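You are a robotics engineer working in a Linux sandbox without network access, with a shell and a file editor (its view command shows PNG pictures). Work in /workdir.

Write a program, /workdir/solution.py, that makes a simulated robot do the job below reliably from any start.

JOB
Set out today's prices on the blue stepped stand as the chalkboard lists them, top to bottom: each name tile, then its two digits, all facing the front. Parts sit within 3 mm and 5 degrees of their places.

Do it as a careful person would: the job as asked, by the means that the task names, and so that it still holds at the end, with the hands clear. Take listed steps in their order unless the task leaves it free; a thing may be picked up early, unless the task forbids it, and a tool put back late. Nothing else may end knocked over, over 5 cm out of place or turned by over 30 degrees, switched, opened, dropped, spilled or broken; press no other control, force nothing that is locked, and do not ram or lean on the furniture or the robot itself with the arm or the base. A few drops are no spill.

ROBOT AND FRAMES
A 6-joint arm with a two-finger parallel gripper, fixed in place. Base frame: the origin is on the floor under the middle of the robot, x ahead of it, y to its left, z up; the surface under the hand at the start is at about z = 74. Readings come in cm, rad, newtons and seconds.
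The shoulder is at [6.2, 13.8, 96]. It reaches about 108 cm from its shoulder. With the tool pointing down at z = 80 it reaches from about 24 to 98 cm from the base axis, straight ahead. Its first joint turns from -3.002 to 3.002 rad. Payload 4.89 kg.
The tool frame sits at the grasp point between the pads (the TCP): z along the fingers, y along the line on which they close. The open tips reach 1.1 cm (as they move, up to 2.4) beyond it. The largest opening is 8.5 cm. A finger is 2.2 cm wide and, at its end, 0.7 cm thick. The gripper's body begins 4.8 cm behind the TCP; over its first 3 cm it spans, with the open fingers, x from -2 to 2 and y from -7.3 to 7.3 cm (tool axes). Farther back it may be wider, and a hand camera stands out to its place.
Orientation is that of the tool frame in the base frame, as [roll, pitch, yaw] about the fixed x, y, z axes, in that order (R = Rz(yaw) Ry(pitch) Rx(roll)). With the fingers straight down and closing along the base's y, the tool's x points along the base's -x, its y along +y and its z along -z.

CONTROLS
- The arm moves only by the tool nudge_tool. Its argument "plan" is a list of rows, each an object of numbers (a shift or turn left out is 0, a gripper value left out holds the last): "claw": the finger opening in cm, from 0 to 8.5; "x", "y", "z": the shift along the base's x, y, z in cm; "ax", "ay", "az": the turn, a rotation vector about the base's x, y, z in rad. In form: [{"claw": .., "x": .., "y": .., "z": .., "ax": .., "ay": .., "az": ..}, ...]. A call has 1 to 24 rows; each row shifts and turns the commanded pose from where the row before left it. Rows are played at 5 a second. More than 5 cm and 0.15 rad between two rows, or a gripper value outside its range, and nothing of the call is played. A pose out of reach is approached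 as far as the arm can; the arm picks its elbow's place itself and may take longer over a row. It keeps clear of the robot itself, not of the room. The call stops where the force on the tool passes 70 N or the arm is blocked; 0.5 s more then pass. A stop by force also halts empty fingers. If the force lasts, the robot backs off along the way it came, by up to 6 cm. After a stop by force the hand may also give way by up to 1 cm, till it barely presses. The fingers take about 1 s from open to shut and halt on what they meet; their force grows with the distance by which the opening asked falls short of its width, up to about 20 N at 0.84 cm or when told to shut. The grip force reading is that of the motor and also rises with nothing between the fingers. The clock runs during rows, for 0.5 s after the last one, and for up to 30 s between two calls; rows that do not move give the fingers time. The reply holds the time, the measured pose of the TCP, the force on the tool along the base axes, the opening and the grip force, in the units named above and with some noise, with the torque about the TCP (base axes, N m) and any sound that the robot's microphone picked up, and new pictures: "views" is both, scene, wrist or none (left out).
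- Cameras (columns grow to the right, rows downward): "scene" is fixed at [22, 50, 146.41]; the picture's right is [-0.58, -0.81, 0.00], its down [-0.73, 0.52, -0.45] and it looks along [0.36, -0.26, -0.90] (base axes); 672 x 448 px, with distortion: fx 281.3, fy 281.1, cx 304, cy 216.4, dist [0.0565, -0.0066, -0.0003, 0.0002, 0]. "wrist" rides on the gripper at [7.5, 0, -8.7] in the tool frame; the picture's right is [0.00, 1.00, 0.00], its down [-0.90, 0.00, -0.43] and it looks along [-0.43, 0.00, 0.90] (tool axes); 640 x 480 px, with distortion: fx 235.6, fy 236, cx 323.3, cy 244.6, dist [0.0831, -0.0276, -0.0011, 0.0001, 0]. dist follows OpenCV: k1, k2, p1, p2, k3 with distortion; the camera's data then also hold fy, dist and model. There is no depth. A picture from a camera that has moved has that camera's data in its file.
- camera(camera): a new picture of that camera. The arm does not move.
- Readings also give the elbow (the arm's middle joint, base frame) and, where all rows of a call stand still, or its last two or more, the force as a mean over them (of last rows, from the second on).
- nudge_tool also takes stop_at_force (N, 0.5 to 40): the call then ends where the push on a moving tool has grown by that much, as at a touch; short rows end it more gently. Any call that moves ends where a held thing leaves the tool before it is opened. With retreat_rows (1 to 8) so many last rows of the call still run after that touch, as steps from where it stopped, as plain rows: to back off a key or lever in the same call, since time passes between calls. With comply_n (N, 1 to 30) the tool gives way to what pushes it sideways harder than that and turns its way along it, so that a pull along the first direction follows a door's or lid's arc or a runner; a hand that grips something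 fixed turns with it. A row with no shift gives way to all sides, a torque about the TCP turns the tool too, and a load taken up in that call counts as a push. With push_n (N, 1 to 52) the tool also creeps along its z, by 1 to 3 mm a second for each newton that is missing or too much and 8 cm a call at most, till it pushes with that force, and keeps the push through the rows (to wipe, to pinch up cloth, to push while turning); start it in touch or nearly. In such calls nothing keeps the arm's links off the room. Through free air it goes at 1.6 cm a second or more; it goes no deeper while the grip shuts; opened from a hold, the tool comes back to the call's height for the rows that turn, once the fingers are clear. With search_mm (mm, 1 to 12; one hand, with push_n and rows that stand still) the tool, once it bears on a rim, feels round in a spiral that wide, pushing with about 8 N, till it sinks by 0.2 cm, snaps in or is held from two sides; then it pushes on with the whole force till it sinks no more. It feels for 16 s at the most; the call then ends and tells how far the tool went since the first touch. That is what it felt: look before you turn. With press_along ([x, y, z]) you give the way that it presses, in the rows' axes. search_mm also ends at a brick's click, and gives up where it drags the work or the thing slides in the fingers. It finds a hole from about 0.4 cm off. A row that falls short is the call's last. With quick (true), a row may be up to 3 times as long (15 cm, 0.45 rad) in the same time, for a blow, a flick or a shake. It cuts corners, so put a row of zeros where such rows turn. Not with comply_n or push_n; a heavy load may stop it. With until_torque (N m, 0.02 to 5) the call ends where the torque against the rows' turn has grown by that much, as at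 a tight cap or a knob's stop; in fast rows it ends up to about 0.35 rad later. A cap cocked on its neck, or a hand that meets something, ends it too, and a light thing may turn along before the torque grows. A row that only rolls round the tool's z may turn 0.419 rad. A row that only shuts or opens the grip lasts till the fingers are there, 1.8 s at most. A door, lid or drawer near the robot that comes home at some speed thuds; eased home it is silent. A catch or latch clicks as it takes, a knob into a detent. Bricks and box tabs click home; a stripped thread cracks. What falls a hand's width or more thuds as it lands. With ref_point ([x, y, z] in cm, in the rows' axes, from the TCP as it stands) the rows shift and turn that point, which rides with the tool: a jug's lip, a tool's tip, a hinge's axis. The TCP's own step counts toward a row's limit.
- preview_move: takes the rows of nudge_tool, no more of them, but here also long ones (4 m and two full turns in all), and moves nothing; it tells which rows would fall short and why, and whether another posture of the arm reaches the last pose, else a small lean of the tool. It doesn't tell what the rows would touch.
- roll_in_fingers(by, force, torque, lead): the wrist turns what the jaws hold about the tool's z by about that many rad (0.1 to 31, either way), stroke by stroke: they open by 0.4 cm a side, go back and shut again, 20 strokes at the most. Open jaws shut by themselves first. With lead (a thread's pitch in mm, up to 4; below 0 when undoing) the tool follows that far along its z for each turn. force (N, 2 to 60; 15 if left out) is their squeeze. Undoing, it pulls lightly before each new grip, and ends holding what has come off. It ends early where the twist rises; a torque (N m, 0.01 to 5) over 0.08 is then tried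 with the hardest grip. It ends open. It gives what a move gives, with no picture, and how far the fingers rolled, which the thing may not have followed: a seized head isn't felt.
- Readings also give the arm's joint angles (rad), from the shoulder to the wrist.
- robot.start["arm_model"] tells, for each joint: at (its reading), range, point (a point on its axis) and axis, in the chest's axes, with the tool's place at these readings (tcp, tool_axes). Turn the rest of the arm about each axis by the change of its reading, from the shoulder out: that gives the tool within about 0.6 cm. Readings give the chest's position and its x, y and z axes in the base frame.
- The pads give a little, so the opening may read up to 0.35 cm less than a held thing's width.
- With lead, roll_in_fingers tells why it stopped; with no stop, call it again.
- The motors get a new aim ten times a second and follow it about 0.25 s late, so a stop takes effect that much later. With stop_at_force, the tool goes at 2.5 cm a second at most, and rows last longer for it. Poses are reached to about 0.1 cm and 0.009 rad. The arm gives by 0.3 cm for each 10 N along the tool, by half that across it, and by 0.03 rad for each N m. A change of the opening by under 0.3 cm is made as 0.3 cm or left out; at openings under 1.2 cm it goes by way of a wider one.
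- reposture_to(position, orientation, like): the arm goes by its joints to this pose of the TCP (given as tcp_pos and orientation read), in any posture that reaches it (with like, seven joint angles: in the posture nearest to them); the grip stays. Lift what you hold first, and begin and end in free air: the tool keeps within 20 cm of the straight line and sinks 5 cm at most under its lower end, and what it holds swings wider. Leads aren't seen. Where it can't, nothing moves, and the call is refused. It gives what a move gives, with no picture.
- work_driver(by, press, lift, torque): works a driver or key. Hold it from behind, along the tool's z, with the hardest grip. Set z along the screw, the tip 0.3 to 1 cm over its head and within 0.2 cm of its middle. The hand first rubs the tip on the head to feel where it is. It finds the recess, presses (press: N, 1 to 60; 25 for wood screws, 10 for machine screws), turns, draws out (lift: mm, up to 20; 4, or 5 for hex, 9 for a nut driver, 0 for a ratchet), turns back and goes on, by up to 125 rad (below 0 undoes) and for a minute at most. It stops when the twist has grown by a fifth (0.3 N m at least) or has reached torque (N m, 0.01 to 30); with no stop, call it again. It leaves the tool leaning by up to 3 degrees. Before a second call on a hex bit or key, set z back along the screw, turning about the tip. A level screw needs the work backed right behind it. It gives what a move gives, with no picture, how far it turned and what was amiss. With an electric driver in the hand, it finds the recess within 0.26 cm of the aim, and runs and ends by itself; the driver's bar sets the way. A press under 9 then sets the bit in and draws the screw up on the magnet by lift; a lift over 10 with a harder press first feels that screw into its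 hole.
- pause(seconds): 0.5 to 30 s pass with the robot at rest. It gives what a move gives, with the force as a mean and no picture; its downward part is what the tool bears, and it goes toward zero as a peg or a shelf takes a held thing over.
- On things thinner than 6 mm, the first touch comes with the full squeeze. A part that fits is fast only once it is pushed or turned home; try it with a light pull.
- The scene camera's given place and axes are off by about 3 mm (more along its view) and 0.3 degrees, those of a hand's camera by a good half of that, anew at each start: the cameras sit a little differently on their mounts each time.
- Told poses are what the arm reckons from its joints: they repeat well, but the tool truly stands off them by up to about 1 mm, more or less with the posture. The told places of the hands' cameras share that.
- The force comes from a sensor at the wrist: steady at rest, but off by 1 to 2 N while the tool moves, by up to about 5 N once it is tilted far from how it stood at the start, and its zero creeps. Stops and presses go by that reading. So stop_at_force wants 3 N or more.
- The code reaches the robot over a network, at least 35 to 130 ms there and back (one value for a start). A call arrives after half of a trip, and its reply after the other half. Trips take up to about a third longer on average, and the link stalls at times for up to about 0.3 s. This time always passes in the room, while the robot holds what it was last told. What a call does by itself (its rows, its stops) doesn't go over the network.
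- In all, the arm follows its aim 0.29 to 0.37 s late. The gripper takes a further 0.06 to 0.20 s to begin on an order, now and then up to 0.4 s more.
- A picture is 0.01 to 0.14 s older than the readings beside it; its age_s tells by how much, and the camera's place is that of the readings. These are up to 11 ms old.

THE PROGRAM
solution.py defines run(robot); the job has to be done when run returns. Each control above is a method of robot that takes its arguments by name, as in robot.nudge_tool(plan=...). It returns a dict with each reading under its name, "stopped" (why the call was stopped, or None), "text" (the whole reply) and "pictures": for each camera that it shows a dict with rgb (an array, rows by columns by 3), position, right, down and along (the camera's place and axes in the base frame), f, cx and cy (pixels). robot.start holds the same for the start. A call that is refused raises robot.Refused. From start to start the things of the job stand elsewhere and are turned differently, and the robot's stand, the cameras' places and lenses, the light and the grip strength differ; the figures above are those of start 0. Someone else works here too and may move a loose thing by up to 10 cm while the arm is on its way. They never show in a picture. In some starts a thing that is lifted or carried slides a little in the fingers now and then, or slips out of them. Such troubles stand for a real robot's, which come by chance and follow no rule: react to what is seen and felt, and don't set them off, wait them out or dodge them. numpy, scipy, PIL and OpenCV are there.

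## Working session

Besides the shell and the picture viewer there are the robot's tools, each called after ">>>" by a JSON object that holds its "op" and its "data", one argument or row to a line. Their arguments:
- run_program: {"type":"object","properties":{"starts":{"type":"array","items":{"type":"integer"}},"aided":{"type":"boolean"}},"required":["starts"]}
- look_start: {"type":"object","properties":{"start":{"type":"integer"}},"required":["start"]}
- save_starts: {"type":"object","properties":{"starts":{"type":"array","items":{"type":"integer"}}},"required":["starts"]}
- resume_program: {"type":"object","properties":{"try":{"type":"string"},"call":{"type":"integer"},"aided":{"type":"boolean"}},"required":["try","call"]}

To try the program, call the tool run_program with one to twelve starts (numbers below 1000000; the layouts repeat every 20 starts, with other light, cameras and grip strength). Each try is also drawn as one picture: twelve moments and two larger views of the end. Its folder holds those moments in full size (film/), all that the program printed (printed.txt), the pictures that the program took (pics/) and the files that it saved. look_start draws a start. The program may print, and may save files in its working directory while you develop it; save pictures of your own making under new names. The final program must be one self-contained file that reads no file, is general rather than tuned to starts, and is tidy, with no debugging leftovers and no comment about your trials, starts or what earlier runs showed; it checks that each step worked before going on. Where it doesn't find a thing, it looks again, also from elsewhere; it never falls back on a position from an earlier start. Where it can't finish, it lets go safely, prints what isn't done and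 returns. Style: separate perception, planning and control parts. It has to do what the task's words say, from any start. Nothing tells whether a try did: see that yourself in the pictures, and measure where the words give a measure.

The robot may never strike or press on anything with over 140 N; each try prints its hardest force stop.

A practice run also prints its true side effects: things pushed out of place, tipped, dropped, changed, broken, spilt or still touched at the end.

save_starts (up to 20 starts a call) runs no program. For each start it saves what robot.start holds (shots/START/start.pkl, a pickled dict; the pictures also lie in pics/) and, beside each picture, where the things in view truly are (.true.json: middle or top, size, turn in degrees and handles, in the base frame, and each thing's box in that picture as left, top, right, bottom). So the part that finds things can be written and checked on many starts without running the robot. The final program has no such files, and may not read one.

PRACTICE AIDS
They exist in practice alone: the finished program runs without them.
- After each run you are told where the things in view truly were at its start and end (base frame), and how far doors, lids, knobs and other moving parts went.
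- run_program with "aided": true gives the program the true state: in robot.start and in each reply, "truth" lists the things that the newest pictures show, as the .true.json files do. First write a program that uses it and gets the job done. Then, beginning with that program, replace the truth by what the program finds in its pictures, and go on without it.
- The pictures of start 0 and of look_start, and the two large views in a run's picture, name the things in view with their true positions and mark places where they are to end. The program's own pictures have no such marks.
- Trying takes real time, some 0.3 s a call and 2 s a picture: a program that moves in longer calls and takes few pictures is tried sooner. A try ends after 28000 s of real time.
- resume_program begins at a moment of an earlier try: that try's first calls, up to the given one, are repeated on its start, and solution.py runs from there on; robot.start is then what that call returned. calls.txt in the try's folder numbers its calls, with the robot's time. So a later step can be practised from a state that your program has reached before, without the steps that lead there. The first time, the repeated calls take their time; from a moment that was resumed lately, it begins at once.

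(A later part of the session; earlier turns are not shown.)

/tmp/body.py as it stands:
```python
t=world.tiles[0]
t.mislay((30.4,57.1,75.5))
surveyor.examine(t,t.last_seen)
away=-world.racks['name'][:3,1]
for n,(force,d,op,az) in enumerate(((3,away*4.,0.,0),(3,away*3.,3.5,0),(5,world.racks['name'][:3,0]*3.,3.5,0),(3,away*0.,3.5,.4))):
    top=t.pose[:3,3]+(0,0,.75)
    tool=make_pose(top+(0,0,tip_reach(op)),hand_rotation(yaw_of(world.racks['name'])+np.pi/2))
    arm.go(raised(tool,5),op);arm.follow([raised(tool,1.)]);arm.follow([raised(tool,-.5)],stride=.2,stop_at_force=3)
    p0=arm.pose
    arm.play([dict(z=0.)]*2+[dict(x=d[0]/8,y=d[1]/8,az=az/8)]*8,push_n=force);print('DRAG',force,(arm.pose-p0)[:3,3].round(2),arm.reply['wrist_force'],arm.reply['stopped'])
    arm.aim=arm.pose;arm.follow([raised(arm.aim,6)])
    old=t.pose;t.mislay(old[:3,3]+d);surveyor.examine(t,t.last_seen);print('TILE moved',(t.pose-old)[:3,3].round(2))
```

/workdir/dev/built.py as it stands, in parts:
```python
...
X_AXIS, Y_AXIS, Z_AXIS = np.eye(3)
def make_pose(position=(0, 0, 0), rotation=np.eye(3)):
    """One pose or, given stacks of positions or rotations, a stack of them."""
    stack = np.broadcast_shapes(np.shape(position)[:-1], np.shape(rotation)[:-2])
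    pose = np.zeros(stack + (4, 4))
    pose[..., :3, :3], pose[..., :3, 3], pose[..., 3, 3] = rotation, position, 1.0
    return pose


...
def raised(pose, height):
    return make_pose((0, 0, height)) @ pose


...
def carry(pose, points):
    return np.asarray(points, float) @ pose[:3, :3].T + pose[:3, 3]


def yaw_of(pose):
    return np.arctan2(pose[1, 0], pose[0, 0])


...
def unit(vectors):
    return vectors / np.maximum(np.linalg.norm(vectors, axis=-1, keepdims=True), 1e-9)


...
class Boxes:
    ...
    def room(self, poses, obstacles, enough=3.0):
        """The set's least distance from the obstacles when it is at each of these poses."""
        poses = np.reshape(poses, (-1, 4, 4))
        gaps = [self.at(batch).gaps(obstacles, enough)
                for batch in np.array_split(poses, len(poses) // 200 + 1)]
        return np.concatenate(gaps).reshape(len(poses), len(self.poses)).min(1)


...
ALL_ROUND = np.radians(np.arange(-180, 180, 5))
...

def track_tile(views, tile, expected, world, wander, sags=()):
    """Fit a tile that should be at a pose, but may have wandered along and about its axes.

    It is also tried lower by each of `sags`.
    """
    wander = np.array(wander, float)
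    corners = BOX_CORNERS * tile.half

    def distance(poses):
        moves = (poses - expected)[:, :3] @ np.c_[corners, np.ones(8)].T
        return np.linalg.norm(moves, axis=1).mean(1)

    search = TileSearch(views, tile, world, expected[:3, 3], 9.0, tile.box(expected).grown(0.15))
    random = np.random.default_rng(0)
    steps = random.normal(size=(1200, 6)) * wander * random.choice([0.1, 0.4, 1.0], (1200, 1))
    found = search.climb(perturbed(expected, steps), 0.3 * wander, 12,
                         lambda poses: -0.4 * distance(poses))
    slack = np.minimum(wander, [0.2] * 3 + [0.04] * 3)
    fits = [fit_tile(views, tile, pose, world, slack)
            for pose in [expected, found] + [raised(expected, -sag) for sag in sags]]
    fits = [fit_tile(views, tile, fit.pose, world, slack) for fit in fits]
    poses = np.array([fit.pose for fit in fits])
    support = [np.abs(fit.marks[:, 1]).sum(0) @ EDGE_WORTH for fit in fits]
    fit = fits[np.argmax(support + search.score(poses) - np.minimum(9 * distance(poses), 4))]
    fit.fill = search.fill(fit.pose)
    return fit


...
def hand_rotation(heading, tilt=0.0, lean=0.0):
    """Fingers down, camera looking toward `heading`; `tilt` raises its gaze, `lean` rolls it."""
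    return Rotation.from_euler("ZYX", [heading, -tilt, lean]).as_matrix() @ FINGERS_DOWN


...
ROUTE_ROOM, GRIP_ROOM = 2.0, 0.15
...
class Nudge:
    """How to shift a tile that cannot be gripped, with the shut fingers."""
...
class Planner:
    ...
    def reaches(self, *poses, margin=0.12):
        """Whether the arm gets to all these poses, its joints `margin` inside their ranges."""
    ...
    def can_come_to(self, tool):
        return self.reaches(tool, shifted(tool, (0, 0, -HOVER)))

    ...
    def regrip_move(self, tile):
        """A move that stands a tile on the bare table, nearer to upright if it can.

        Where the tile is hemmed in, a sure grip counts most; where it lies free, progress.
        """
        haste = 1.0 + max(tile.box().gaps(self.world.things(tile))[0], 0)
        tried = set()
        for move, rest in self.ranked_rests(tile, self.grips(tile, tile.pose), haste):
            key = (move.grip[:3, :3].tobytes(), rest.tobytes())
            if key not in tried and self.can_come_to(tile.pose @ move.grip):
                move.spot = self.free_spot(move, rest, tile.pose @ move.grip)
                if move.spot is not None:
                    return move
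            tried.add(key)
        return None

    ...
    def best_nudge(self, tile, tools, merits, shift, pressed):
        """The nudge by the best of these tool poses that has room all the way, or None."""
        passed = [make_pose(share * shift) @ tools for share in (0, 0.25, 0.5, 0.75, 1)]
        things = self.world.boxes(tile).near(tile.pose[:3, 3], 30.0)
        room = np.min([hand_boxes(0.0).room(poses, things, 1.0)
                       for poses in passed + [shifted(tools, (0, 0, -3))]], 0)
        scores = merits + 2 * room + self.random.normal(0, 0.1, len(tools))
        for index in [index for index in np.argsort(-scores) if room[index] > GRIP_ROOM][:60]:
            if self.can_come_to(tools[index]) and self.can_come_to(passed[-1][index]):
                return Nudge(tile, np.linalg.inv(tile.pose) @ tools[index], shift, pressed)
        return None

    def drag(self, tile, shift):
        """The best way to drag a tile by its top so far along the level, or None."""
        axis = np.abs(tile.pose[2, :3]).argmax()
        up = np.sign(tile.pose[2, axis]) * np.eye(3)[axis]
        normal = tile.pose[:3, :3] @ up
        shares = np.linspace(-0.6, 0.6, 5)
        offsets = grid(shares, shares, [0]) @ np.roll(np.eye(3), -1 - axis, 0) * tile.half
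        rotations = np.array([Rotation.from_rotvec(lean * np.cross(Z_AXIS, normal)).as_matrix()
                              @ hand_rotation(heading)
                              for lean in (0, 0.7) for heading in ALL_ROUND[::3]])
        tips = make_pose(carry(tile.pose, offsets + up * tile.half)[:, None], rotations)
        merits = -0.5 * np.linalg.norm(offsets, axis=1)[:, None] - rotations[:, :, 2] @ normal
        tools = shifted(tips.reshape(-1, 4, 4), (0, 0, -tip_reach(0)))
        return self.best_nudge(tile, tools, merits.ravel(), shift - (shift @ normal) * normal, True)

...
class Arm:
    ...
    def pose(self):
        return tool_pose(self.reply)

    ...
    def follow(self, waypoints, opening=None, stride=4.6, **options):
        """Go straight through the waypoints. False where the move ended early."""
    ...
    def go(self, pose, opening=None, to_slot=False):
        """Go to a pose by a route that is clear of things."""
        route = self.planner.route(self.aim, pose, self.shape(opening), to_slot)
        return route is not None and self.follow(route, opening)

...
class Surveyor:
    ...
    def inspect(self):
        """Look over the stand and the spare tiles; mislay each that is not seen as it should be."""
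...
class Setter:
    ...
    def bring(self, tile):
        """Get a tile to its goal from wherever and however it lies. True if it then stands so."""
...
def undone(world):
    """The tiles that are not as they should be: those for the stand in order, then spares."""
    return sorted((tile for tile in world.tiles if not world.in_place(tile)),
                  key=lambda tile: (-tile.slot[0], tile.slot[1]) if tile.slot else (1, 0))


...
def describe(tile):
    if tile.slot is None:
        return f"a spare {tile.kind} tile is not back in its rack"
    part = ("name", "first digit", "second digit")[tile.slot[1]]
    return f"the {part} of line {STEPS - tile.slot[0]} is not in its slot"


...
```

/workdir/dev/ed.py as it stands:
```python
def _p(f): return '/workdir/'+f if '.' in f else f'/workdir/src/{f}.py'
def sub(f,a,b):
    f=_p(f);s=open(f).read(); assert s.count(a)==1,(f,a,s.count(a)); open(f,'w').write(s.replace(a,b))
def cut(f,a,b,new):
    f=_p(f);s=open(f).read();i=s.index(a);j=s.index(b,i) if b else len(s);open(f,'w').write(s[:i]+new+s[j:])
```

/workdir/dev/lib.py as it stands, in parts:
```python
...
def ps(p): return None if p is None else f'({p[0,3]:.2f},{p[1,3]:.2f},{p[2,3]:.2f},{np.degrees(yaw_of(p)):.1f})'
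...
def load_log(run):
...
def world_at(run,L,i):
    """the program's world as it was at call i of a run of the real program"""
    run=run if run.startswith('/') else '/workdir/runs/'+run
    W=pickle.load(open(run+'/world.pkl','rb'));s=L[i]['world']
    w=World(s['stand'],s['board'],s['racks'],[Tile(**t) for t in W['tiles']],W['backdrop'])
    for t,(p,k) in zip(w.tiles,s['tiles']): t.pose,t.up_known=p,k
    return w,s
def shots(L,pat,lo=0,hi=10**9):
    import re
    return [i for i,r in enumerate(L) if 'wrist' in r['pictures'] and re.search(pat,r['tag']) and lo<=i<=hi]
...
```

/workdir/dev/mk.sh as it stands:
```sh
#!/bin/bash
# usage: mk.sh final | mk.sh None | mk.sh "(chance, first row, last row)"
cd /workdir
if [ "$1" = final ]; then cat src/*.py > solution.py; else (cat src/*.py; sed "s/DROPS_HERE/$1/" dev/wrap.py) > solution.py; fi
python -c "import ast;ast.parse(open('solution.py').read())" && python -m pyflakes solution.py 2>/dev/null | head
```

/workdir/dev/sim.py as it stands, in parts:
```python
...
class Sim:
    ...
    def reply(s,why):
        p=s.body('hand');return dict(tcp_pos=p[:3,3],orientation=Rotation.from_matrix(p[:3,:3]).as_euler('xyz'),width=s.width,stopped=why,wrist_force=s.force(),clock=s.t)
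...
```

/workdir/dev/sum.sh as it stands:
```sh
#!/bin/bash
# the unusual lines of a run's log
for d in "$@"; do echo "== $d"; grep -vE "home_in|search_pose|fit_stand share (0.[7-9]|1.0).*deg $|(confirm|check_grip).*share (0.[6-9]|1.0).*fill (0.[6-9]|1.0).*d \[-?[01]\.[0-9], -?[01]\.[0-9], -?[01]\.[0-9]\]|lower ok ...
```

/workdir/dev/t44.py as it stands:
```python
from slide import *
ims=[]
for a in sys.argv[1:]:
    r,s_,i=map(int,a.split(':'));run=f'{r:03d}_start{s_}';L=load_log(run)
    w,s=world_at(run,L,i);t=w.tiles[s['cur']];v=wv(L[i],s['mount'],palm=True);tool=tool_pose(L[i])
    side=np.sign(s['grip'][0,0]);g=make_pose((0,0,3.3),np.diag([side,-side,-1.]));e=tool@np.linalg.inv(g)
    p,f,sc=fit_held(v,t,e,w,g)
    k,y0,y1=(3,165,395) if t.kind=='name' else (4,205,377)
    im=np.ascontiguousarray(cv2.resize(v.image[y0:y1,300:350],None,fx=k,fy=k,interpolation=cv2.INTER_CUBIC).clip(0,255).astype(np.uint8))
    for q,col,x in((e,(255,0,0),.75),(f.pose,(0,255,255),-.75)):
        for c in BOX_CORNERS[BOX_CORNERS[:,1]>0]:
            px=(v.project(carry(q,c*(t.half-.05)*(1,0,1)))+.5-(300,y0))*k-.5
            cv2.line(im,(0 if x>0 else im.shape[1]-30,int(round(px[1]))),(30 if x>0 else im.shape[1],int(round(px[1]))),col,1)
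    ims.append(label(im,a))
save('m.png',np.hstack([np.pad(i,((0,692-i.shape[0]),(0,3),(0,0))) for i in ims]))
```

View /workdir/dev/m.png

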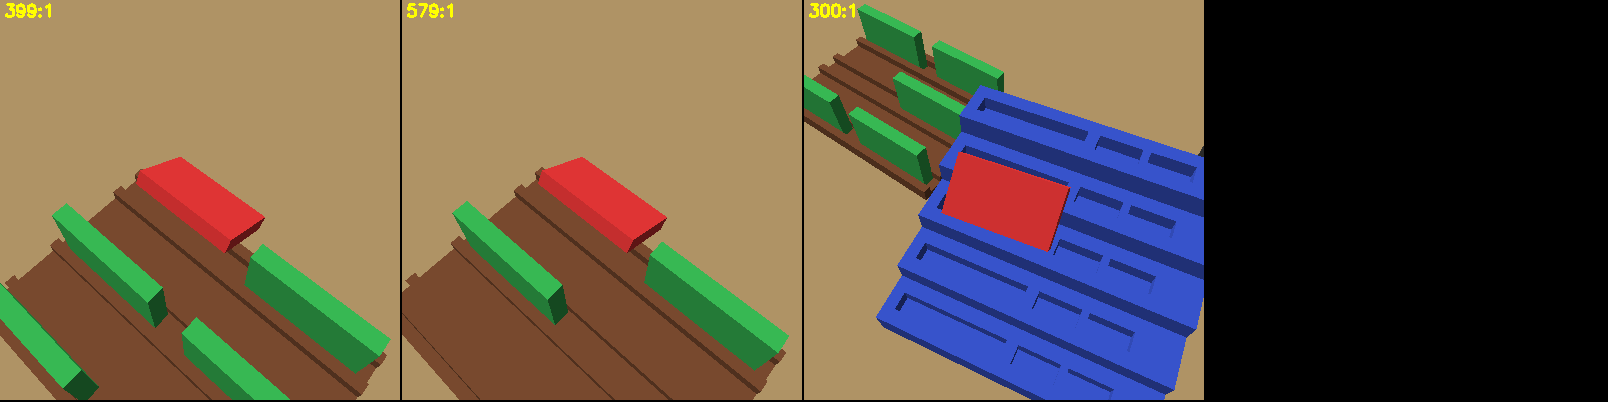

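```bash
cd /workdir/dev; python - <<'E'
from ed import *
sub('65_plan','''        for index in [index for index in np.argsort(-scores) if room[index] > GRIP_ROOM][:60]:
            if self.can_come_to(tools[index]) and self.can_come_to(passed[-1][index]):
                return Nudge(tile, np.linalg.inv(tile.pose) @ tools[index], shift, pressed)
        return None
''','''        tried = set()
        for tool in tools[np.argsort(-scores)][room[np.argsort(-scores)] > GRIP_ROOM]:
            key = tool[:3, :3].tobytes()
            if key not in tried and self.can_come_to(tool) and self.reaches(make_pose(shift) @ tool):
                return Nudge(tile, np.linalg.inv(tile.pose) @ tool, shift, pressed)
            tried.add(key)
        return None
''')
sub('65_plan','''        rotations = np.array([Rotation.from_rotvec(lean * np.cross(Z_AXIS, normal)).as_matrix()
                              @ hand_rotation(heading)
                              for lean in (0, 0.7) for heading in ALL_ROUND[::3]])
''','''        leans = np.cross(Z_AXIS, [Z_AXIS, 0.7 * normal, -0.3 * unit(tile.pose[:3, 3] * (1, 1, 0))])
        rotations = np.array([lean @ hand_rotation(heading) for heading in ALL_ROUND[::3]
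                              for lean in Rotation.from_rotvec(leans).as_matrix()])
''')
E
cd ..; export OMP_NUM_THREADS=1; python dev/sim.py s 399 579 | cut -c1-600; (time python dev/sim.py 600 900) 2>&1 | cut -c1-420
```

```text
399 name True True dir1.4D found name [-6.0, 9.6, 2.0] up[-0.0, -0.88, -0.48] any found name [-9.0, 10.2, 1.8] up[0.02, -0.92, -0.38] any found name [-11.7, 10.2, 1.7] up[0.01, -0.92, -0.39] any found name [-9.3, 11.3, 1.5] up[-0.01, -0.95, -0.3] any found table [-28.9, 26.4, -2.3] up[0.0, -1.0, -0.0] reg5.6 reg5.6 reg1.4 dir1.4D 144 13 18
579 name True True dir1.4D found name [-5.7, 9.5, 2.0] up[-0.01, -0.88, -0.48] any found name [-3.3, 10.5, 1.7] up[-0.0, -0.93, -0.36] any found name [-4.1, 11.5, 1.5] up[0.0, -0.96, -0.29] any found table [-26.0, 25.0, -2.3] up[-0.0, -1.0, 0.0] any found table [-23.2, 25.6, -2.3] up[0.0, -1.0, -0.0] reg5.6 reg5.6 reg1.4 dir1.4D 147 7 26
2 drops 2 ok 2 maxf>20 [] moves [0 0 0 0 0 0 0 0 0 2]
300 drops 249 ok 300 maxf>20 [753] moves [  0 104 113  30  30  12   6   0   2   2   0   0   0   0   0   0   0   0   0   0   1]

real	4m59.158s
user	9m47.227s
sys	0m0.495s
```

```bash
cd /workdir; dev/mk.sh None; cp -r src src_bak_014
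```

```text
(no output)
```

>>> {"op": "run_program", "data": {
  "starts": [2,9,10,12,14,19]
}}

```text
start 2: the program ran to its end; ended at 502 s after 307 calls; force stops 0; side effects: none; picture: runs/014_start2/film.png
truly, at the start (base frame, cm): lime name tile middle [33.4, 59.9, 77.4], turned -36.0 degrees; orange name tile middle [44.0, 52.4, 77.4], turned -36.0 degrees; tomato name tile middle [37.5, 65.6, 77.4], turned -36.0 degrees; onion name tile middle [48.1, 58.1, 77.4], turned -36.0 degrees; cassava name tile middle [52.1, 63.7, 77.4], turned -36.0 degrees; number five tile middle [60.9, 9.1, 77.4], turned -23.0 degrees; number three tile middle [66.9, 6.6, 77.4], turned -23.0 degrees; number zero tile middle [73.0, 4.0, 77.4], turned -23.0 degrees; number eight tile middle [79.1, 1.4, 77.4], turned -23.0 degrees; number two tile middle [63.6, 15.6, 77.4], turned -23.0 degrees; number five tile middle [69.7, 13.0, 77.4], turned -23.0 degrees; number seven tile middle [75.7, 10.4, 77.4], turned -23.0 degrees; number eight tile middle [81.8, 7.8, 77.4], turned -23.0 degrees; number four tile middle [72.4, 19.4, 77.4], turned -23.0 degrees; number five tile middle [78.5, 16.8, 77.4], turned -23.0 degrees; cabbage name tile middle [41.6, 71.3, 77.4], turned -36.0 degrees
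truly, at the end (base frame, cm): lime name tile middle [54.9, 42.4, 82.8], turned -45.0 degrees; orange name tile middle [48.6, 36.2, 78.4], turned -45.0 degrees; tomato name tile middle [61.1, 48.6, 87.2], turned -45.0 degrees; onion name tile middle [51.8, 39.3, 80.6], turned -45.0 degrees; cassava name tile middle [58.0, 45.5, 85.0], turned -45.0 degrees; number five tile middle [70.2, 39.6, 87.2], turned -45.0 degrees; number three tile middle [54.4, 30.4, 78.4], turned -45.0 degrees; number zero tile middle [63.9, 33.4, 82.8], turned -45.0 degrees; number eight tile middle [66.9, 42.9, 87.2], turned -45.0 degrees; number two tile middle [67.0, 36.5, 85.0], turned -45.0 degrees; number five tile middle [57.8, 27.1, 78.4], turned -45.0 degrees; number seven tile middle [60.7, 36.7, 82.8], turned -45.0 degrees; number eight tile middle [60.8, 30.3, 80.6], turned -45.0 degrees; number four tile middle [63.8, 39.8, 85.0], turned -45.0 degrees; number five tile middle [57.6, 33.5, 80.6], turned -45.0 degrees; cabbage name tile middle [41.6, 71.3, 77.4], turned -36.0 degrees
The prices are set out.
END clock 502.5 calls 308

start 9: the program ran to its end; ended at 483 s after 298 calls; force stops 0; side effects: none; picture: runs/014_start9/film.png
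truly, at the start (base frame, cm): lime name tile middle [26.3, 72.3, 77.4], turned -48.0 degrees; orange name tile middle [35.0, 62.7, 77.4], turned -48.0 degrees; tomato name tile middle [31.5, 77.0, 77.4], turned -48.0 degrees; onion name tile middle [40.2, 67.3, 77.4], turned -48.0 degrees; cassava name tile middle [45.4, 72.0, 77.4], turned -48.0 degrees; number five tile middle [61.1, 16.6, 77.4], turned -19.0 degrees; number three tile middle [67.3, 14.4, 77.4], turned -19.0 degrees; number zero tile middle [73.5, 12.3, 77.4], turned -19.0 degrees; number eight tile middle [79.8, 10.1, 77.4], turned -19.0 degrees; number two tile middle [63.4, 23.2, 77.4], turned -19.0 degrees; number five tile middle [69.6, 21.0, 77.4], turned -19.0 degrees; number seven tile middle [75.9, 18.9, 77.4], turned -19.0 degrees; number eight tile middle [82.1, 16.7, 77.4], turned -19.0 degrees; number four tile middle [72.0, 27.7, 77.4], turned -19.0 degrees; number five tile middle [78.2, 25.5, 77.4], turned -19.0 degrees; number one tile middle [65.7, 29.8, 77.4], turned -19.0 degrees
truly, at the end (base frame, cm): lime name tile middle [51.2, 53.0, 82.8], turned -45.0 degrees; orange name tile middle [45.0, 46.8, 78.4], turned -45.0 degrees; tomato name tile middle [57.5, 59.2, 87.2], turned -45.0 degrees; onion name tile middle [48.2, 49.9, 80.6], turned -45.0 degrees; cassava name tile middle [54.4, 56.1, 85.0], turned -45.0 degrees; number five tile middle [54.0, 44.2, 80.6], turned -45.0 degrees; number three tile middle [51.0, 41.0, 78.4], turned -45.0 degrees; number zero tile middle [60.3, 44.0, 82.8], turned -45.0 degrees; number eight tile middle [57.3, 40.9, 80.6], turned -45.0 degrees; number two tile middle [63.5, 47.2, 85.0], turned -45.0 degrees; number five tile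 middle [54.2, 37.8, 78.4], turned -45.0 degrees; number seven tile middle [57.1, 47.3, 82.8], turned -45.0 degrees; number eight tile middle [63.4, 53.5, 87.2], turned -45.0 degrees; number four tile middle [60.2, 50.4, 85.0], turned -45.0 degrees; number five tile middle [66.5, 50.2, 87.2], turned -45.0 degrees; number one tile middle [65.7, 29.8, 77.4], turned -19.0 degrees
The prices are set out.
END clock 483.4 calls 299

start 10: the program ran to its end; ended at 558 s after 335 calls; force stops 0; side effects: none; picture: runs/014_start10/film.png
truly, at the start (base frame, cm): lime name tile middle [36.4, 72.6, 77.4], turned -70.0 degrees; orange name tile middle [40.8, 60.4, 77.4], turned -70.0 degrees; tomato name tile middle [42.9, 75.1, 77.4], turned -70.0 degrees; onion name tile middle [47.4, 62.8, 77.4], turned -70.0 degrees; cassava name tile middle [54.0, 65.3, 77.4], turned -70.0 degrees; number five tile middle [67.3, 16.2, 77.4], turned -66.0 degrees; number three tile middle [70.0, 10.1, 77.4], turned -66.0 degrees; number zero tile middle [72.6, 4.1, 77.4], turned -66.0 degrees; number eight tile middle [75.3, -1.9, 77.4], turned -66.0 degrees; number two tile middle [73.7, 19.0, 77.4], turned -66.0 degrees; number five tile middle [76.4, 13.0, 77.4], turned -66.0 degrees; number seven tile middle [79.0, 6.9, 77.4], turned -66.0 degrees; number eight tile middle [81.7, 0.9, 77.4], turned -66.0 degrees; number four tile middle [82.8, 15.8, 77.4], turned -66.0 degrees; number five tile middle [85.4, 9.7, 77.4], turned -66.0 degrees; number one tile middle [80.1, 21.8, 77.4], turned -66.0 degrees
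truly, at the end (base frame, cm): lime name tile middle [54.9, 42.5, 82.8], turned -45.0 degrees; orange name tile middle [48.7, 36.1, 78.4], turned -45.0 degrees; tomato name tile middle [61.1, 48.7, 87.2], turned -45.0 degrees; onion name tile middle [51.8, 39.3, 80.6], turned -45.0 degrees; cassava name tile middle [58.0, 45.5, 85.0], turned -45.0 degrees; number five tile middle [57.6, 33.5, 80.6], turned -45.0 degrees; number three tile middle [54.5, 30.4, 78.4], turned -45.0 degrees; number zero tile middle [63.9, 33.4, 82.8], turned -45.0 degrees; number eight tile middle [66.9, 42.9, 87.2], turned -45.0 degrees; number two tile middle [67.0, 36.5, 85.0], turned -45.0 degrees; number five tile middle [57.7, 27.1, 78.4], turned -45.0 degrees; number seven tile middle [60.7, 36.7, 82.8], turned -45.0 degrees; number eight tile middle [60.8, 30.3, 80.6], turned -45.0 degrees; number four tile middle [63.8, 39.7, 85.0], turned -45.0 degrees; number five tile middle [70.2, 39.6, 87.2], turned -45.0 degrees; number one tile middle [80.1, 21.8, 77.4], turned -66.0 degrees
The prices are set out.
END clock 558.3 calls 336

start 12: the program ran to its end; ended at 506 s after 309 calls; force stops 0; side effects: none; picture: runs/014_start12/film.png
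truly, at the start (base frame, cm): lime name tile middle [24.0, 56.3, 77.4], turned -35.0 degrees; orange name tile middle [34.6, 48.8, 77.4], turned -35.0 degrees; tomato name tile middle [28.0, 62.0, 77.4], turned -35.0 degrees; onion name tile middle [38.6, 54.5, 77.4], turned -35.0 degrees; cassava name tile middle [42.7, 60.2, 77.4], turned -35.0 degrees; number five tile middle [61.5, 17.0, 77.4], turned -68.0 degrees; number three tile middle [64.0, 10.9, 77.4], turned -68.0 degrees; number zero tile middle [66.5, 4.7, 77.4], turned -68.0 degrees; number eight tile middle [69.0, -1.4, 77.4], turned -68.0 degrees; number two tile middle [68.0, 19.6, 77.4], turned -68.0 degrees; number five tile middle [70.5, 13.5, 77.4], turned -68.0 degrees; number seven tile middle [73.0, 7.4, 77.4], turned -68.0 degrees; number eight tile middle [75.5, 1.3, 77.4], turned -68.0 degrees; number four tile middle [77.0, 16.1, 77.4], turned -68.0 degrees; number five tile middle [79.5, 10.0, 77.4], turned -68.0 degrees; produce tile rack middle [33.3, 58.3, 74.8], turned -35.0 degrees
truly, at the end (base frame, cm): lime name tile middle [51.4, 45.9, 82.8], turned -45.0 degrees; orange name tile middle [45.1, 39.7, 78.4], turned -45.0 degrees; tomato name tile middle [57.5, 52.2, 87.2], turned -45.0 degrees; onion name tile middle [48.2, 42.9, 80.6], turned -45.0 degrees; cassava name tile middle [54.4, 49.0, 85.0], turned -45.0 degrees; number five tile middle [54.0, 37.0, 80.6], turned -45.0 degrees; number three tile middle [50.9, 33.9, 78.4], turned -45.0 degrees; number zero tile middle [60.3, 36.9, 82.8], turned -45.0 degrees; number eight tile middle [57.3, 33.8, 80.6], turned -45.0 degrees; number two tile middle [63.5, 40.0, 85.0], turned -45.0 degrees; number five tile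 middle [66.6, 43.2, 87.2], turned -45.0 degrees; number seven tile middle [57.1, 40.1, 82.8], turned -45.0 degrees; number eight tile middle [63.3, 46.4, 87.2], turned -45.0 degrees; number four tile middle [60.2, 43.3, 85.0], turned -45.0 degrees; number five tile middle [54.2, 30.7, 78.4], turned -45.0 degrees; produce tile rack middle [33.3, 58.3, 74.8], turned -35.0 degrees
The prices are set out.
END clock 506.1 calls 310

start 14: the program ran to its end; ended at 533 s after 323 calls; force stops 0; side effects: none; picture: runs/014_start14/film.png
truly, at the start (base frame, cm): lime name tile middle [36.7, 50.7, 77.4], turned -44.0 degrees; orange name tile middle [46.0, 41.6, 77.4], turned -44.0 degrees; tomato name tile middle [41.6, 55.7, 77.4], turned -44.0 degrees; onion name tile middle [50.9, 46.6, 77.4], turned -44.0 degrees; cassava name tile middle [55.8, 51.7, 77.4], turned -44.0 degrees; number five tile middle [71.2, 11.9, 77.4], turned -53.0 degrees; number three tile middle [75.1, 6.6, 77.4], turned -53.0 degrees; number zero tile middle [79.0, 1.3, 77.4], turned -53.0 degrees; number eight tile middle [83.0, -4.0, 77.4], turned -53.0 degrees; number two tile middle [76.8, 16.1, 77.4], turned -53.0 degrees; number five tile middle [80.7, 10.8, 77.4], turned -53.0 degrees; number seven tile middle [84.7, 5.5, 77.4], turned -53.0 degrees; number eight tile middle [88.6, 0.2, 77.4], turned -53.0 degrees; number four tile middle [86.3, 14.9, 77.4], turned -53.0 degrees; number five tile middle [90.3, 9.6, 77.4], turned -53.0 degrees; number one tile middle [82.4, 20.2, 77.4], turned -53.0 degrees
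truly, at the end (base frame, cm): lime name tile middle [65.5, 38.9, 82.8], turned -45.0 degrees; orange name tile middle [59.3, 32.7, 78.4], turned -45.0 degrees; tomato name tile middle [71.7, 45.1, 87.2], turned -45.0 degrees; onion name tile middle [62.4, 35.7, 80.6], turned -45.0 degrees; cassava name tile middle [68.6, 42.0, 85.0], turned -45.0 degrees; number five tile middle [68.4, 23.6, 78.4], turned -45.0 degrees; number three tile middle [65.1, 26.8, 78.4], turned -45.0 degrees; number zero tile middle [74.6, 29.8, 82.8], turned -45.0 degrees; number eight tile middle [71.4, 26.7, 80.6], turned -45.0 degrees; number two tile middle [77.7, 33.0, 85.0], turned -45.0 degrees; number five tile middle [80.8, 36.0, 87.2], turned -45.0 degrees; number seven tile middle [71.3, 33.1, 82.8], turned -45.0 degrees; number eight tile middle [77.5, 39.3, 87.2], turned -45.0 degrees; number four tile middle [74.4, 36.2, 85.0], turned -45.0 degrees; number five tile middle [68.2, 30.0, 80.6], turned -45.0 degrees; number one tile middle [82.4, 20.2, 77.4], turned -53.0 degrees
The prices are set out.
END clock 532.5 calls 324

start 19: the program ran to its end; ended at 624 s after 366 calls; force stops 0; side effects: none; picture: runs/014_start19/film.png
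truly, at the start (base frame, cm): lime name tile middle [29.4, 77.5, 77.4], turned -62.0 degrees; orange name tile middle [35.5, 66.1, 77.4], turned -62.0 degrees; tomato name tile middle [35.6, 80.8, 77.4], turned -62.0 degrees; onion name tile middle [41.7, 69.3, 77.4], turned -62.0 degrees; cassava name tile middle [47.9, 72.6, 77.4], turned -62.0 degrees; number five tile middle [60.7, 19.1, 77.4], turned -34.0 degrees; number three tile middle [66.1, 15.4, 77.4], turned -34.0 degrees; number zero tile middle [71.6, 11.7, 77.4], turned -34.0 degrees; number eight tile middle [77.1, 8.0, 77.4], turned -34.0 degrees; number two tile middle [64.6, 24.9, 77.4], turned -34.0 degrees; number five tile middle [70.1, 21.2, 77.4], turned -34.0 degrees; number seven tile middle [75.5, 17.5, 77.4], turned -34.0 degrees; number eight tile middle [81.0, 13.8, 77.4], turned -34.0 degrees; number four tile middle [74.0, 27.0, 77.4], turned -34.0 degrees; number five tile middle [79.5, 23.3, 77.4], turned -34.0 degrees; produce tile rack middle [38.6, 75.1, 74.8], turned -62.0 degrees
truly, at the end (base frame, cm): lime name tile middle [54.9, 56.6, 82.8], turned -45.0 degrees; orange name tile middle [48.7, 50.4, 78.4], turned -45.0 degrees; tomato name tile middle [61.1, 62.8, 87.2], turned -45.0 degrees; onion name tile middle [51.8, 53.5, 80.6], turned -45.0 degrees; cassava name tile middle [58.0, 59.7, 85.0], turned -45.0 degrees; number five tile middle [57.7, 41.2, 78.4], turned -45.0 degrees; number three tile middle [54.4, 44.5, 78.4], turned -45.0 degrees; number zero tile middle [63.9, 47.5, 82.8], turned -45.0 degrees; number eight tile middle [66.9, 57.0, 87.2], turned -45.0 degrees; number two tile middle [67.0, 50.7, 85.0], turned -45.0 degrees; number five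 tile middle [70.2, 53.7, 87.2], turned -45.0 degrees; number seven tile middle [60.7, 50.8, 82.8], turned -44.0 degrees; number eight tile middle [60.8, 44.4, 80.6], turned -45.0 degrees; number four tile middle [63.8, 53.9, 85.0], turned -45.0 degrees; number five tile middle [57.5, 47.7, 80.6], turned -45.0 degrees; produce tile rack middle [38.6, 75.1, 74.8], turned -62.0 degrees
The prices are set out.
END clock 623.5 calls 367
```

```bash
cd /workdir; for s in 2 9 10 12 14 19; do N=70 W=170 dev/sum.sh runs/014_start$s | grep -vE "fit_board|fit_rack.*share (0.[6-9]|1).*deg( [0-9.]+s)? *$|mount|^The|^END" | sed 's/track_tile //; s/try_to_set\///'; done
```

```text
== runs/014_start2
  [28] linear_sum_assignment costs [0.45, 0.21, 0.25, 0.23, 0.26] cols [3, 4, 0, 5, 1] next [0.75, 0.6, 0.75, 0.84, 0.82] 
  [28] linear_sum_assignment costs [0.08, 0.22, 0.16, 0.17, 0.1, 0.08, 0.09, 0.08, 0.18, 0.17] cols [3, 4, 8, 10, 7, 6, 5, 1, 9, 0] next [0.64, 0.83, 0.22, 0.61, 0.73, 0.
  [198] lower FAILED d [0.2, 0.1, -12.9]mm [0.1, 0.1, -0.1]deg F [-1.1, 0.4, -1.0] 
  [263] check_grip d9(0, 1) share 0.80 n44 fill 1.00 d [0.3, 0.0, -2.0]mm [-0.0, -1.5, -0.0]deg 
== runs/014_start9
  [28] linear_sum_assignment costs [0.32, 0.22, 0.27, 0.25, 0.27] cols [3, 4, 0, 5, 1] next [0.73, 0.56, 0.72, 0.86, 0.82] 
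  [28] linear_sum_assignment costs [0.11, 0.12, 0.14, 0.09, 0.05, 0.07, 0.08, 0.13, 0.15, 0.18] cols [3, 4, 0, 9, 7, 6, 5, 1, 10, 8] next [0.59, 0.12, 0.14, 0.6, 0.7, 0.5
  [88] check_grip n5(3, 0) share 0.79 n61 fill 0.91 d [0.4, -0.3, 2.0]mm [0.0, -0.6, -0.1]deg 
  [189] lower FAILED d [0.2, -0.1, -13.2]mm [-0.2, -0.0, -0.2]deg F [0.5, -1.0, -0.5] 
== runs/014_start10
  [28] linear_sum_assignment costs [0.3, 0.22, 0.27, 0.24, 0.26] cols [3, 4, 0, 5, 1] next [0.73, 0.57, 0.71, 0.85, 0.82] 
  [28] linear_sum_assignment costs [0.14, 0.15, 0.17, 0.15, 0.14, 0.14, 0.08, 0.23, 0.19, 0.16] cols [3, 4, 0, 10, 7, 6, 5, 1, 9, 8] next [0.64, 0.16, 0.17, 0.15, 0.62, 0
  [41] lower FAILED d [0.1, 0.6, -12.5]mm [-0.1, -0.2, 0.5]deg F [0.7, 0.4, -0.3] 
  [96] check_grip n5(3, 0) share 0.73 n56 fill 0.98 d [0.5, 0.2, -11.3]mm [-0.0, 0.2, -0.1]deg 
  [96] can_set NO 
  [96] can_set NO 
  [96] parking_spot (43.00,22.09,76.80,y-40.0,U) 
  [104] next_move MOVE dir n5(3, 0) t=183.9 from (43.09,22.09,76.80,y-40.5,U) known True w1.4 o3.4 side 1.0 tilt 0 to None 
  [229] release/confirm n4(1, 0) share 0.58 n38 fill 0.99 d [-0.4, 0.3, 0.0]mm [0.0, 0.0, -0.1]deg 
  [274] check_grip n3(0, 0) share 0.69 n53 fill 0.58 d [-0.1, -0.1, 0.2]mm [0.1, 0.3, -0.0]deg 
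  [279] lower FAILED d [0.5, 0.1, -12.6]mm [0.1, -0.1, 0.1]deg F [0.0, 0.1, -0.7] 
  [282] check_grip n3(0, 0) share 0.73 n56 fill 0.56 d [0.2, -0.3, 0.6]mm [0.2, -1.0, 0.0]deg 
  [326] shows_print n3(0, 0) 0.87 True 
== runs/014_start12
  [28] linear_sum_assignment costs [0.3, 0.25, 0.28, 0.23, 0.25] cols [3, 4, 0, 5, 1] next [0.77, 0.62, 0.72, 0.88, 0.81] 
  [28] linear_sum_assignment costs [0.11, 0.14, 0.18, 0.13, 0.04, 0.11, 0.11, 0.16, 0.13, 0.13] cols [3, 8, 0, 9, 7, 6, 5, 1, 10, 4] next [0.66, 0.15, 0.19, 0.15, 0.65, 0
== runs/014_start14
  [28] linear_sum_assignment costs [0.3, 0.22, 0.26, 0.24, 0.28] cols [3, 4, 0, 5, 1] next [0.73, 0.61, 0.73, 0.87, 0.85] 
  [28] linear_sum_assignment costs [0.14, 0.17, 0.21, 0.17, 0.07, 0.1, 0.1, 0.23, 0.19, 0.19] cols [3, 0, 8, 9, 7, 6, 5, 1, 10, 4] next [0.72, 0.19, 0.82, 0.18, 0.66, 0.7
  [44] lower FAILED d [0.2, 0.4, -12.7]mm [0.2, -0.0, 0.3]deg F [-1.1, -0.2, -1.8] 
  [88] lower FAILED d [-0.5, -0.2, -12.4]mm [-0.3, -0.1, -0.1]deg F [-0.4, 0.6, -1.3] 
  [265] check_grip n3(0, 0) share 0.75 n58 fill 0.57 d [-0.4, -0.2, 1.1]mm [0.0, -0.8, -0.1]deg 
  [282] lower FAILED d [-0.1, 0.1, -12.6]mm [0.0, -0.2, -0.1]deg F [0.6, 0.1, -1.3] 
== runs/014_start19
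  [28] linear_sum_assignment costs [0.29, 0.24, 0.26, 0.26, 0.25] cols [3, 4, 0, 5, 1] next [0.78, 0.61, 0.75, 0.85, 0.81] 
  [28] linear_sum_assignment costs [0.12, 0.2, 0.23, 0.19, 0.12, 0.17, 0.11, 0.29, 0.26, 0.21] cols [3, 0, 8, 10, 7, 6, 5, 1, 9, 4] next [0.68, 0.21, 0.9, 0.21, 0.73, 0.6
    [139] STOP set_out/bring/transfer/take 237.8 stopped in row 4: the held thing left the tool; the commanded pose is  [29.35, 77.52, 88.33] [0.0, -0.2, -0.5] 0.0
    [260] STOP set_out/bring/transfer/take 434.6 stopped in row 4: the held thing left the tool; the commanded pose is  [35.41, 66.05, 88.55] [0.7, 0.2, -0.5] 0.0
  [285] release/confirm n3(0, 0) share 0.56 n37 fill 1.00 d [-1.2, -0.3, 0.0]mm [0.0, 0.0, 0.1]deg 
    [293] STOP ut/bring/transfer/set_down/go 486.8 stopped in row 5: the held thing left the tool; the commanded pose is  [58.1, 27.14, 88.59] [0.4, -0.5, -0.1
  [296] stray_places [(1.19, [66.0, 19.0, 76.0]), (1.18, [68.0, 22.0, 76.0])] 
  [302] solve_tile d9(0, 1) 3 views share 0.84 n156 fill 1.00 (66.80,20.67,76.24,y142.2,up[0.02, 0.94, 0.33]) gap 0.01 1.3s
  [302] orient_tile (66.80,20.67,76.24,y-37.8,up[-0.02, -0.94, 0.33]) True [0.0, 0.0, 0.94, 0.38] 
  [302] next_move MOVE reg d9(0, 1) t=504.3 from (66.80,20.67,76.24,y-37.8,up[-0.02, -0.94, 0.33]) known True w3.6 o5.4 side -0.0 tilt 41 to (47.91,27.08,76.80,y-40.0,U) 
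  [312] check_grip d9(0, 1) share 0.83 n40 fill 1.00 d [0.0, 0.7, -2.4]mm [0.4, 0.0, 0.0]deg 0.6s
  [318] next_move MOVE dir d9(0, 1) t=536.5 from (47.93,27.04,76.80,y-40.7,U) known True w1.4 o3.4 side 1.0 tilt 0 to None 
  [338] come_to/confirm d6(0, 2) share 0.87 n48 fill 1.00 d [-2.3, -0.4, 0.0]mm [0.0, 0.0, 1.3]deg 
```

```bash
cd /workdir; grep -E "^ +\[(9[6-9]|10[0-4])\]" runs/014_start10/out.txt | cut -c1-200; grep -E "^ +\[(139|14[0-9]|15[0-3])\]" runs/014_start19/out.txt | cut -c1-200; cd dev; python t44.py 14:10:96 14:10:98
```

```text
  [96] track_tile try_to_set/check_grip n5(3, 0) share 0.73 n56 fill 0.98 d [0.5, 0.2, -11.3]mm [-0.0, 0.2, -0.1]deg 
  [96] can_set NO 
  [96] can_set NO 
  [96] parking_spot (43.00,22.09,76.80,y-40.0,up[0.0, 0.0, 1.0]) 
  [98] track_tile try_to_set/check_grip n5(3, 0) share 0.86 n66 fill 0.92 d [0.1, -0.1, 0.0]mm [0.1, -0.1, -0.0]deg 
  [100] home_in [ 0.3  0.2 -0.3] 
    [101] STOP bring/transfer/set_down/try_to_set/lower 180.3 stopped in row 9: the force on the tool changed by as much as was aske [43.05, 22.18, 81.3] [1.3, 0.2, 1.3] 1.39
  [101] lower ok d [0.6, -1.1, -0.7]mm [-0.3, -0.2, 0.3]deg F [1.3, 0.2, 1.3] 
  [104] track_tile release/confirm n5(3, 0) share 0.86 n60 fill 0.99 d [0.7, 0.6, 0.0]mm [0.0, 0.0, -0.5]deg 
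  [104] next_move MOVE dir n5(3, 0) t=183.9 from (43.09,22.09,76.80,y-40.5,up[0.0, 0.0, 1.0]) known True w1.4 o3.4 side 1.0 tilt 0 to None 
    [139] STOP set_out/bring/transfer/take 237.8 stopped in row 4: the held thing left the tool; the commanded pose is  [29.35, 77.52, 88.33] [0.0, -0.2, -0.5] 0.0
  [146] search_pose find_rack 0.94 (38.51,75.70,74.00,y-61.9,up[-0.0, 0.0, 1.0]) 
  [146] fit_rack name 3 views share 0.77 n700 fill 1.00 (38.65,75.12,74.00,y-62.4,up[0.0, 0.0, 1.0]) d [5.8, -1.5, 0.0]mm [0.0, 0.0, -0.5]deg 
  [146] track_tile find_again/confirm n0(2, 0) share 0.90 n204 fill 0.89 d [0.3, 0.3, 0.0]mm [0.0, 0.0, 0.3]deg 0.6s
  [146] next_move MOVE dir n0(2, 0) t=247.6 from (29.48,77.62,77.40,y-62.1,up[0.0, 0.0, 1.0]) known True w1.4 o3.4 side 1.0 tilt 0 to None 
  [148] track_tile come_to/confirm n0(2, 0) share 0.88 n68 fill 1.00 d [-0.1, -0.2, 0.0]mm [0.0, 0.0, 0.0]deg 
```

View /workdir/dev/m.png

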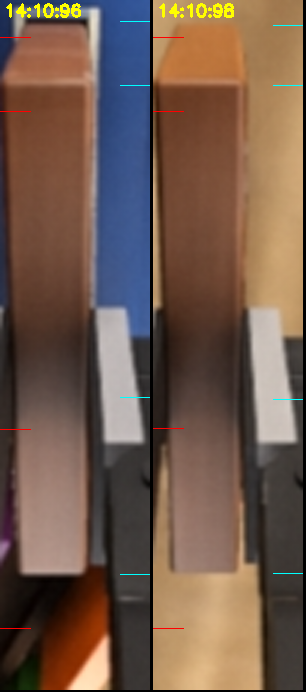

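```bash
cd /workdir/dev; cat resume.py; python - <<'E'
from lib import *
L=load_log('014_start9')
print([(i,L[i]['tag'][-25:]) for i in shots(L,'')][10:30])
w,s=world_at('014_start9',L,shots(L,'confirm|come_to')[0]);print({k:ps(p) for k,p in w.racks.items()},ps(w.stand),ps(w.board))
E
```

```text
"""usage: resume.py run picture_call body.py : builds a dev solution that starts with the world of an earlier try"""
import sys,base64,zlib
from lib import *
run,i,body=sys.argv[1],int(sys.argv[2]),open(sys.argv[3]).read()
L=load_log(run);i=shots(L,'.',i)[0];w,s=world_at(run,L,i)
st={k:v for k,v in L[0].items() if k in('arm_model','chest position','chest axes','tcp_pos','orientation')}
blob=dict(w=dict(w.__dict__,tiles=[dict(t.__dict__,paint=t.paint.astype(np.float16)) for t in w.tiles]),mount=s['mount'],st=st)
src=open('/workdir/dev/built.py').read()+f'''
import base64,zlib,pickle
_B=pickle.loads(zlib.decompress(base64.b64decode({base64.b64encode(zlib.compress(pickle.dumps(blob))).decode()!r})))
def run(robot):
    world=World(**_B['w']);world.tiles=[Tile(**dict(t,paint=t['paint'].astype(float))) for t in world.tiles]
    planner=Planner(Kinematics(_B['st']),world);arm=Arm(robot,planner);arm.mount=_B['mount']
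    surveyor=Surveyor(arm,world);setter=Setter(arm,planner,surveyor,world)
'''+''.join('    '+l+'\n' for l in body.split('\n'))+open('/workdir/dev/wrap.py').read().replace('DROPS_HERE','None')
open('/workdir/solution.py','w').write(src);print('picture call',i)
[(20, 'rack/measure_rack/look_at'), (22, 'rack/measure_rack/look_at'), (24, 'rack/measure_rack/look_at'), (26, 'rack/measure_rack/look_at'), (28, 'rack/measure_rack/look_at'), (30, 'ing/transfer/take/come_to'), (36, 'own/try_to_set/check_grip'), (45, 'transfer/set_down/release'), (47, 'ing/transfer/take/come_to'), (56, 'own/try_to_set/check_grip'), (63, 'transfer/set_down/release'), (65, 'ing/transfer/take/come_to'), (71, 'own/try_to_set/check_grip'), (78, 'transfer/set_down/release'), (80, 'ing/transfer/take/come_to'), (88, 'own/try_to_set/check_grip'), (98, 'transfer/set_down/release'), (100, 'ing/transfer/take/come_to'), (108, 'own/try_to_set/check_grip'), (114, 'transfer/set_down/release')]
{'name': '(35.80,72.10,74.00,-47.9)', 'digit': '(72.68,19.92,74.00,-19.4)'} (45.04,46.78,77.00,-45.0) (95.00,39.19,89.86,-40.6)
```

```bash
cd /workdir/dev; cat > /tmp/body.py <<'E'
rack=world.racks['digit'];yaw=yaw_of(rack)
p=make_pose(carry(rack,(3.5,11.0,2.4+.35)),hand_rotation(yaw))
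print(arm.go(raised(p,12),0.0),arm.follow([p],stride=1.,stop_at_force=6))
print(arm.follow([make_pose(rack[:3,:3]@(0,-7.5,0))@p],stride=.4,stop_at_force=25),arm.reply['wrist_force'])
arm.follow([make_pose(rack[:3,:3]@(0,1,0))@arm.aim]);arm.follow([raised(arm.aim,14)])
for t in undone(world)[:4]: print('BRING',setter.bring(t))
surveyor.inspect()
print([describe(t) for t in undone(world)][-2:])
E
python resume.py 014_start9 64 /tmp/body.py
```

```text
picture call 65
```

>>> {"op": "resume_program", "data": {
  "try": "014_start9",
  "call": 63
}}

```text
start 9: the program ran to its end; ended at 301 s after 109 calls; force stops 0; side effects: none; picture: runs/015_start9/film.png
truly, at the start (base frame, cm): lime name tile middle [26.3, 72.3, 77.4], turned -48.0 degrees; orange name tile middle [35.0, 62.7, 77.4], turned -48.0 degrees; tomato name tile middle [31.5, 77.0, 77.4], turned -48.0 degrees; onion name tile middle [40.2, 67.3, 77.4], turned -48.0 degrees; cassava name tile middle [45.4, 72.0, 77.4], turned -48.0 degrees; number five tile middle [61.1, 16.6, 77.4], turned -19.0 degrees; number three tile middle [67.3, 14.4, 77.4], turned -19.0 degrees; number zero tile middle [73.5, 12.3, 77.4], turned -19.0 degrees; number eight tile middle [79.8, 10.1, 77.4], turned -19.0 degrees; number two tile middle [63.4, 23.2, 77.4], turned -19.0 degrees; number five tile middle [69.6, 21.0, 77.4], turned -19.0 degrees; number seven tile middle [75.9, 18.9, 77.4], turned -19.0 degrees; number eight tile middle [82.1, 16.7, 77.4], turned -19.0 degrees; number four tile middle [72.0, 27.7, 77.4], turned -19.0 degrees; number five tile middle [78.2, 25.5, 77.4], turned -19.0 degrees; number one tile middle [65.7, 29.8, 77.4], turned -19.0 degrees
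truly, at the end (base frame, cm): lime name tile middle [26.3, 72.3, 77.4], turned -48.0 degrees; orange name tile middle [35.0, 62.7, 77.4], turned -48.0 degrees; tomato name tile middle [57.5, 59.2, 87.2], turned -45.0 degrees; onion name tile middle [40.2, 67.3, 77.4], turned -48.0 degrees; cassava name tile middle [54.5, 56.1, 85.0], turned -45.0 degrees; number five tile middle [57.5, 14.5, 77.4], turned -32.0 degrees; number three tile middle [63.1, 11.0, 77.4], turned -32.0 degrees; number zero tile middle [68.7, 7.5, 77.4], turned -32.0 degrees; number eight tile middle [74.3, 3.9, 77.4], turned -32.0 degrees; number two tile middle [63.5, 47.1, 85.0], turned -45.0 degrees; number five tile middle [66.9, 16.9, 77.4], turned -32.0 degrees; number seven tile middle [72.4, 13.4, 77.4], turned -32.0 degrees; number eight tile middle [63.4, 53.5, 87.2], turned -45.0 degrees; number four tile middle [60.2, 50.4, 85.0], turned -45.0 degrees; number five tile middle [66.5, 50.2, 87.2], turned -45.0 degrees; number tile rack middle [69.6, 15.1, 74.8], turned -32.0 degrees
['the first digit of line 5 is not in its slot', 'the second digit of line 5 is not in its slot']
END clock 301.0 calls 110
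```

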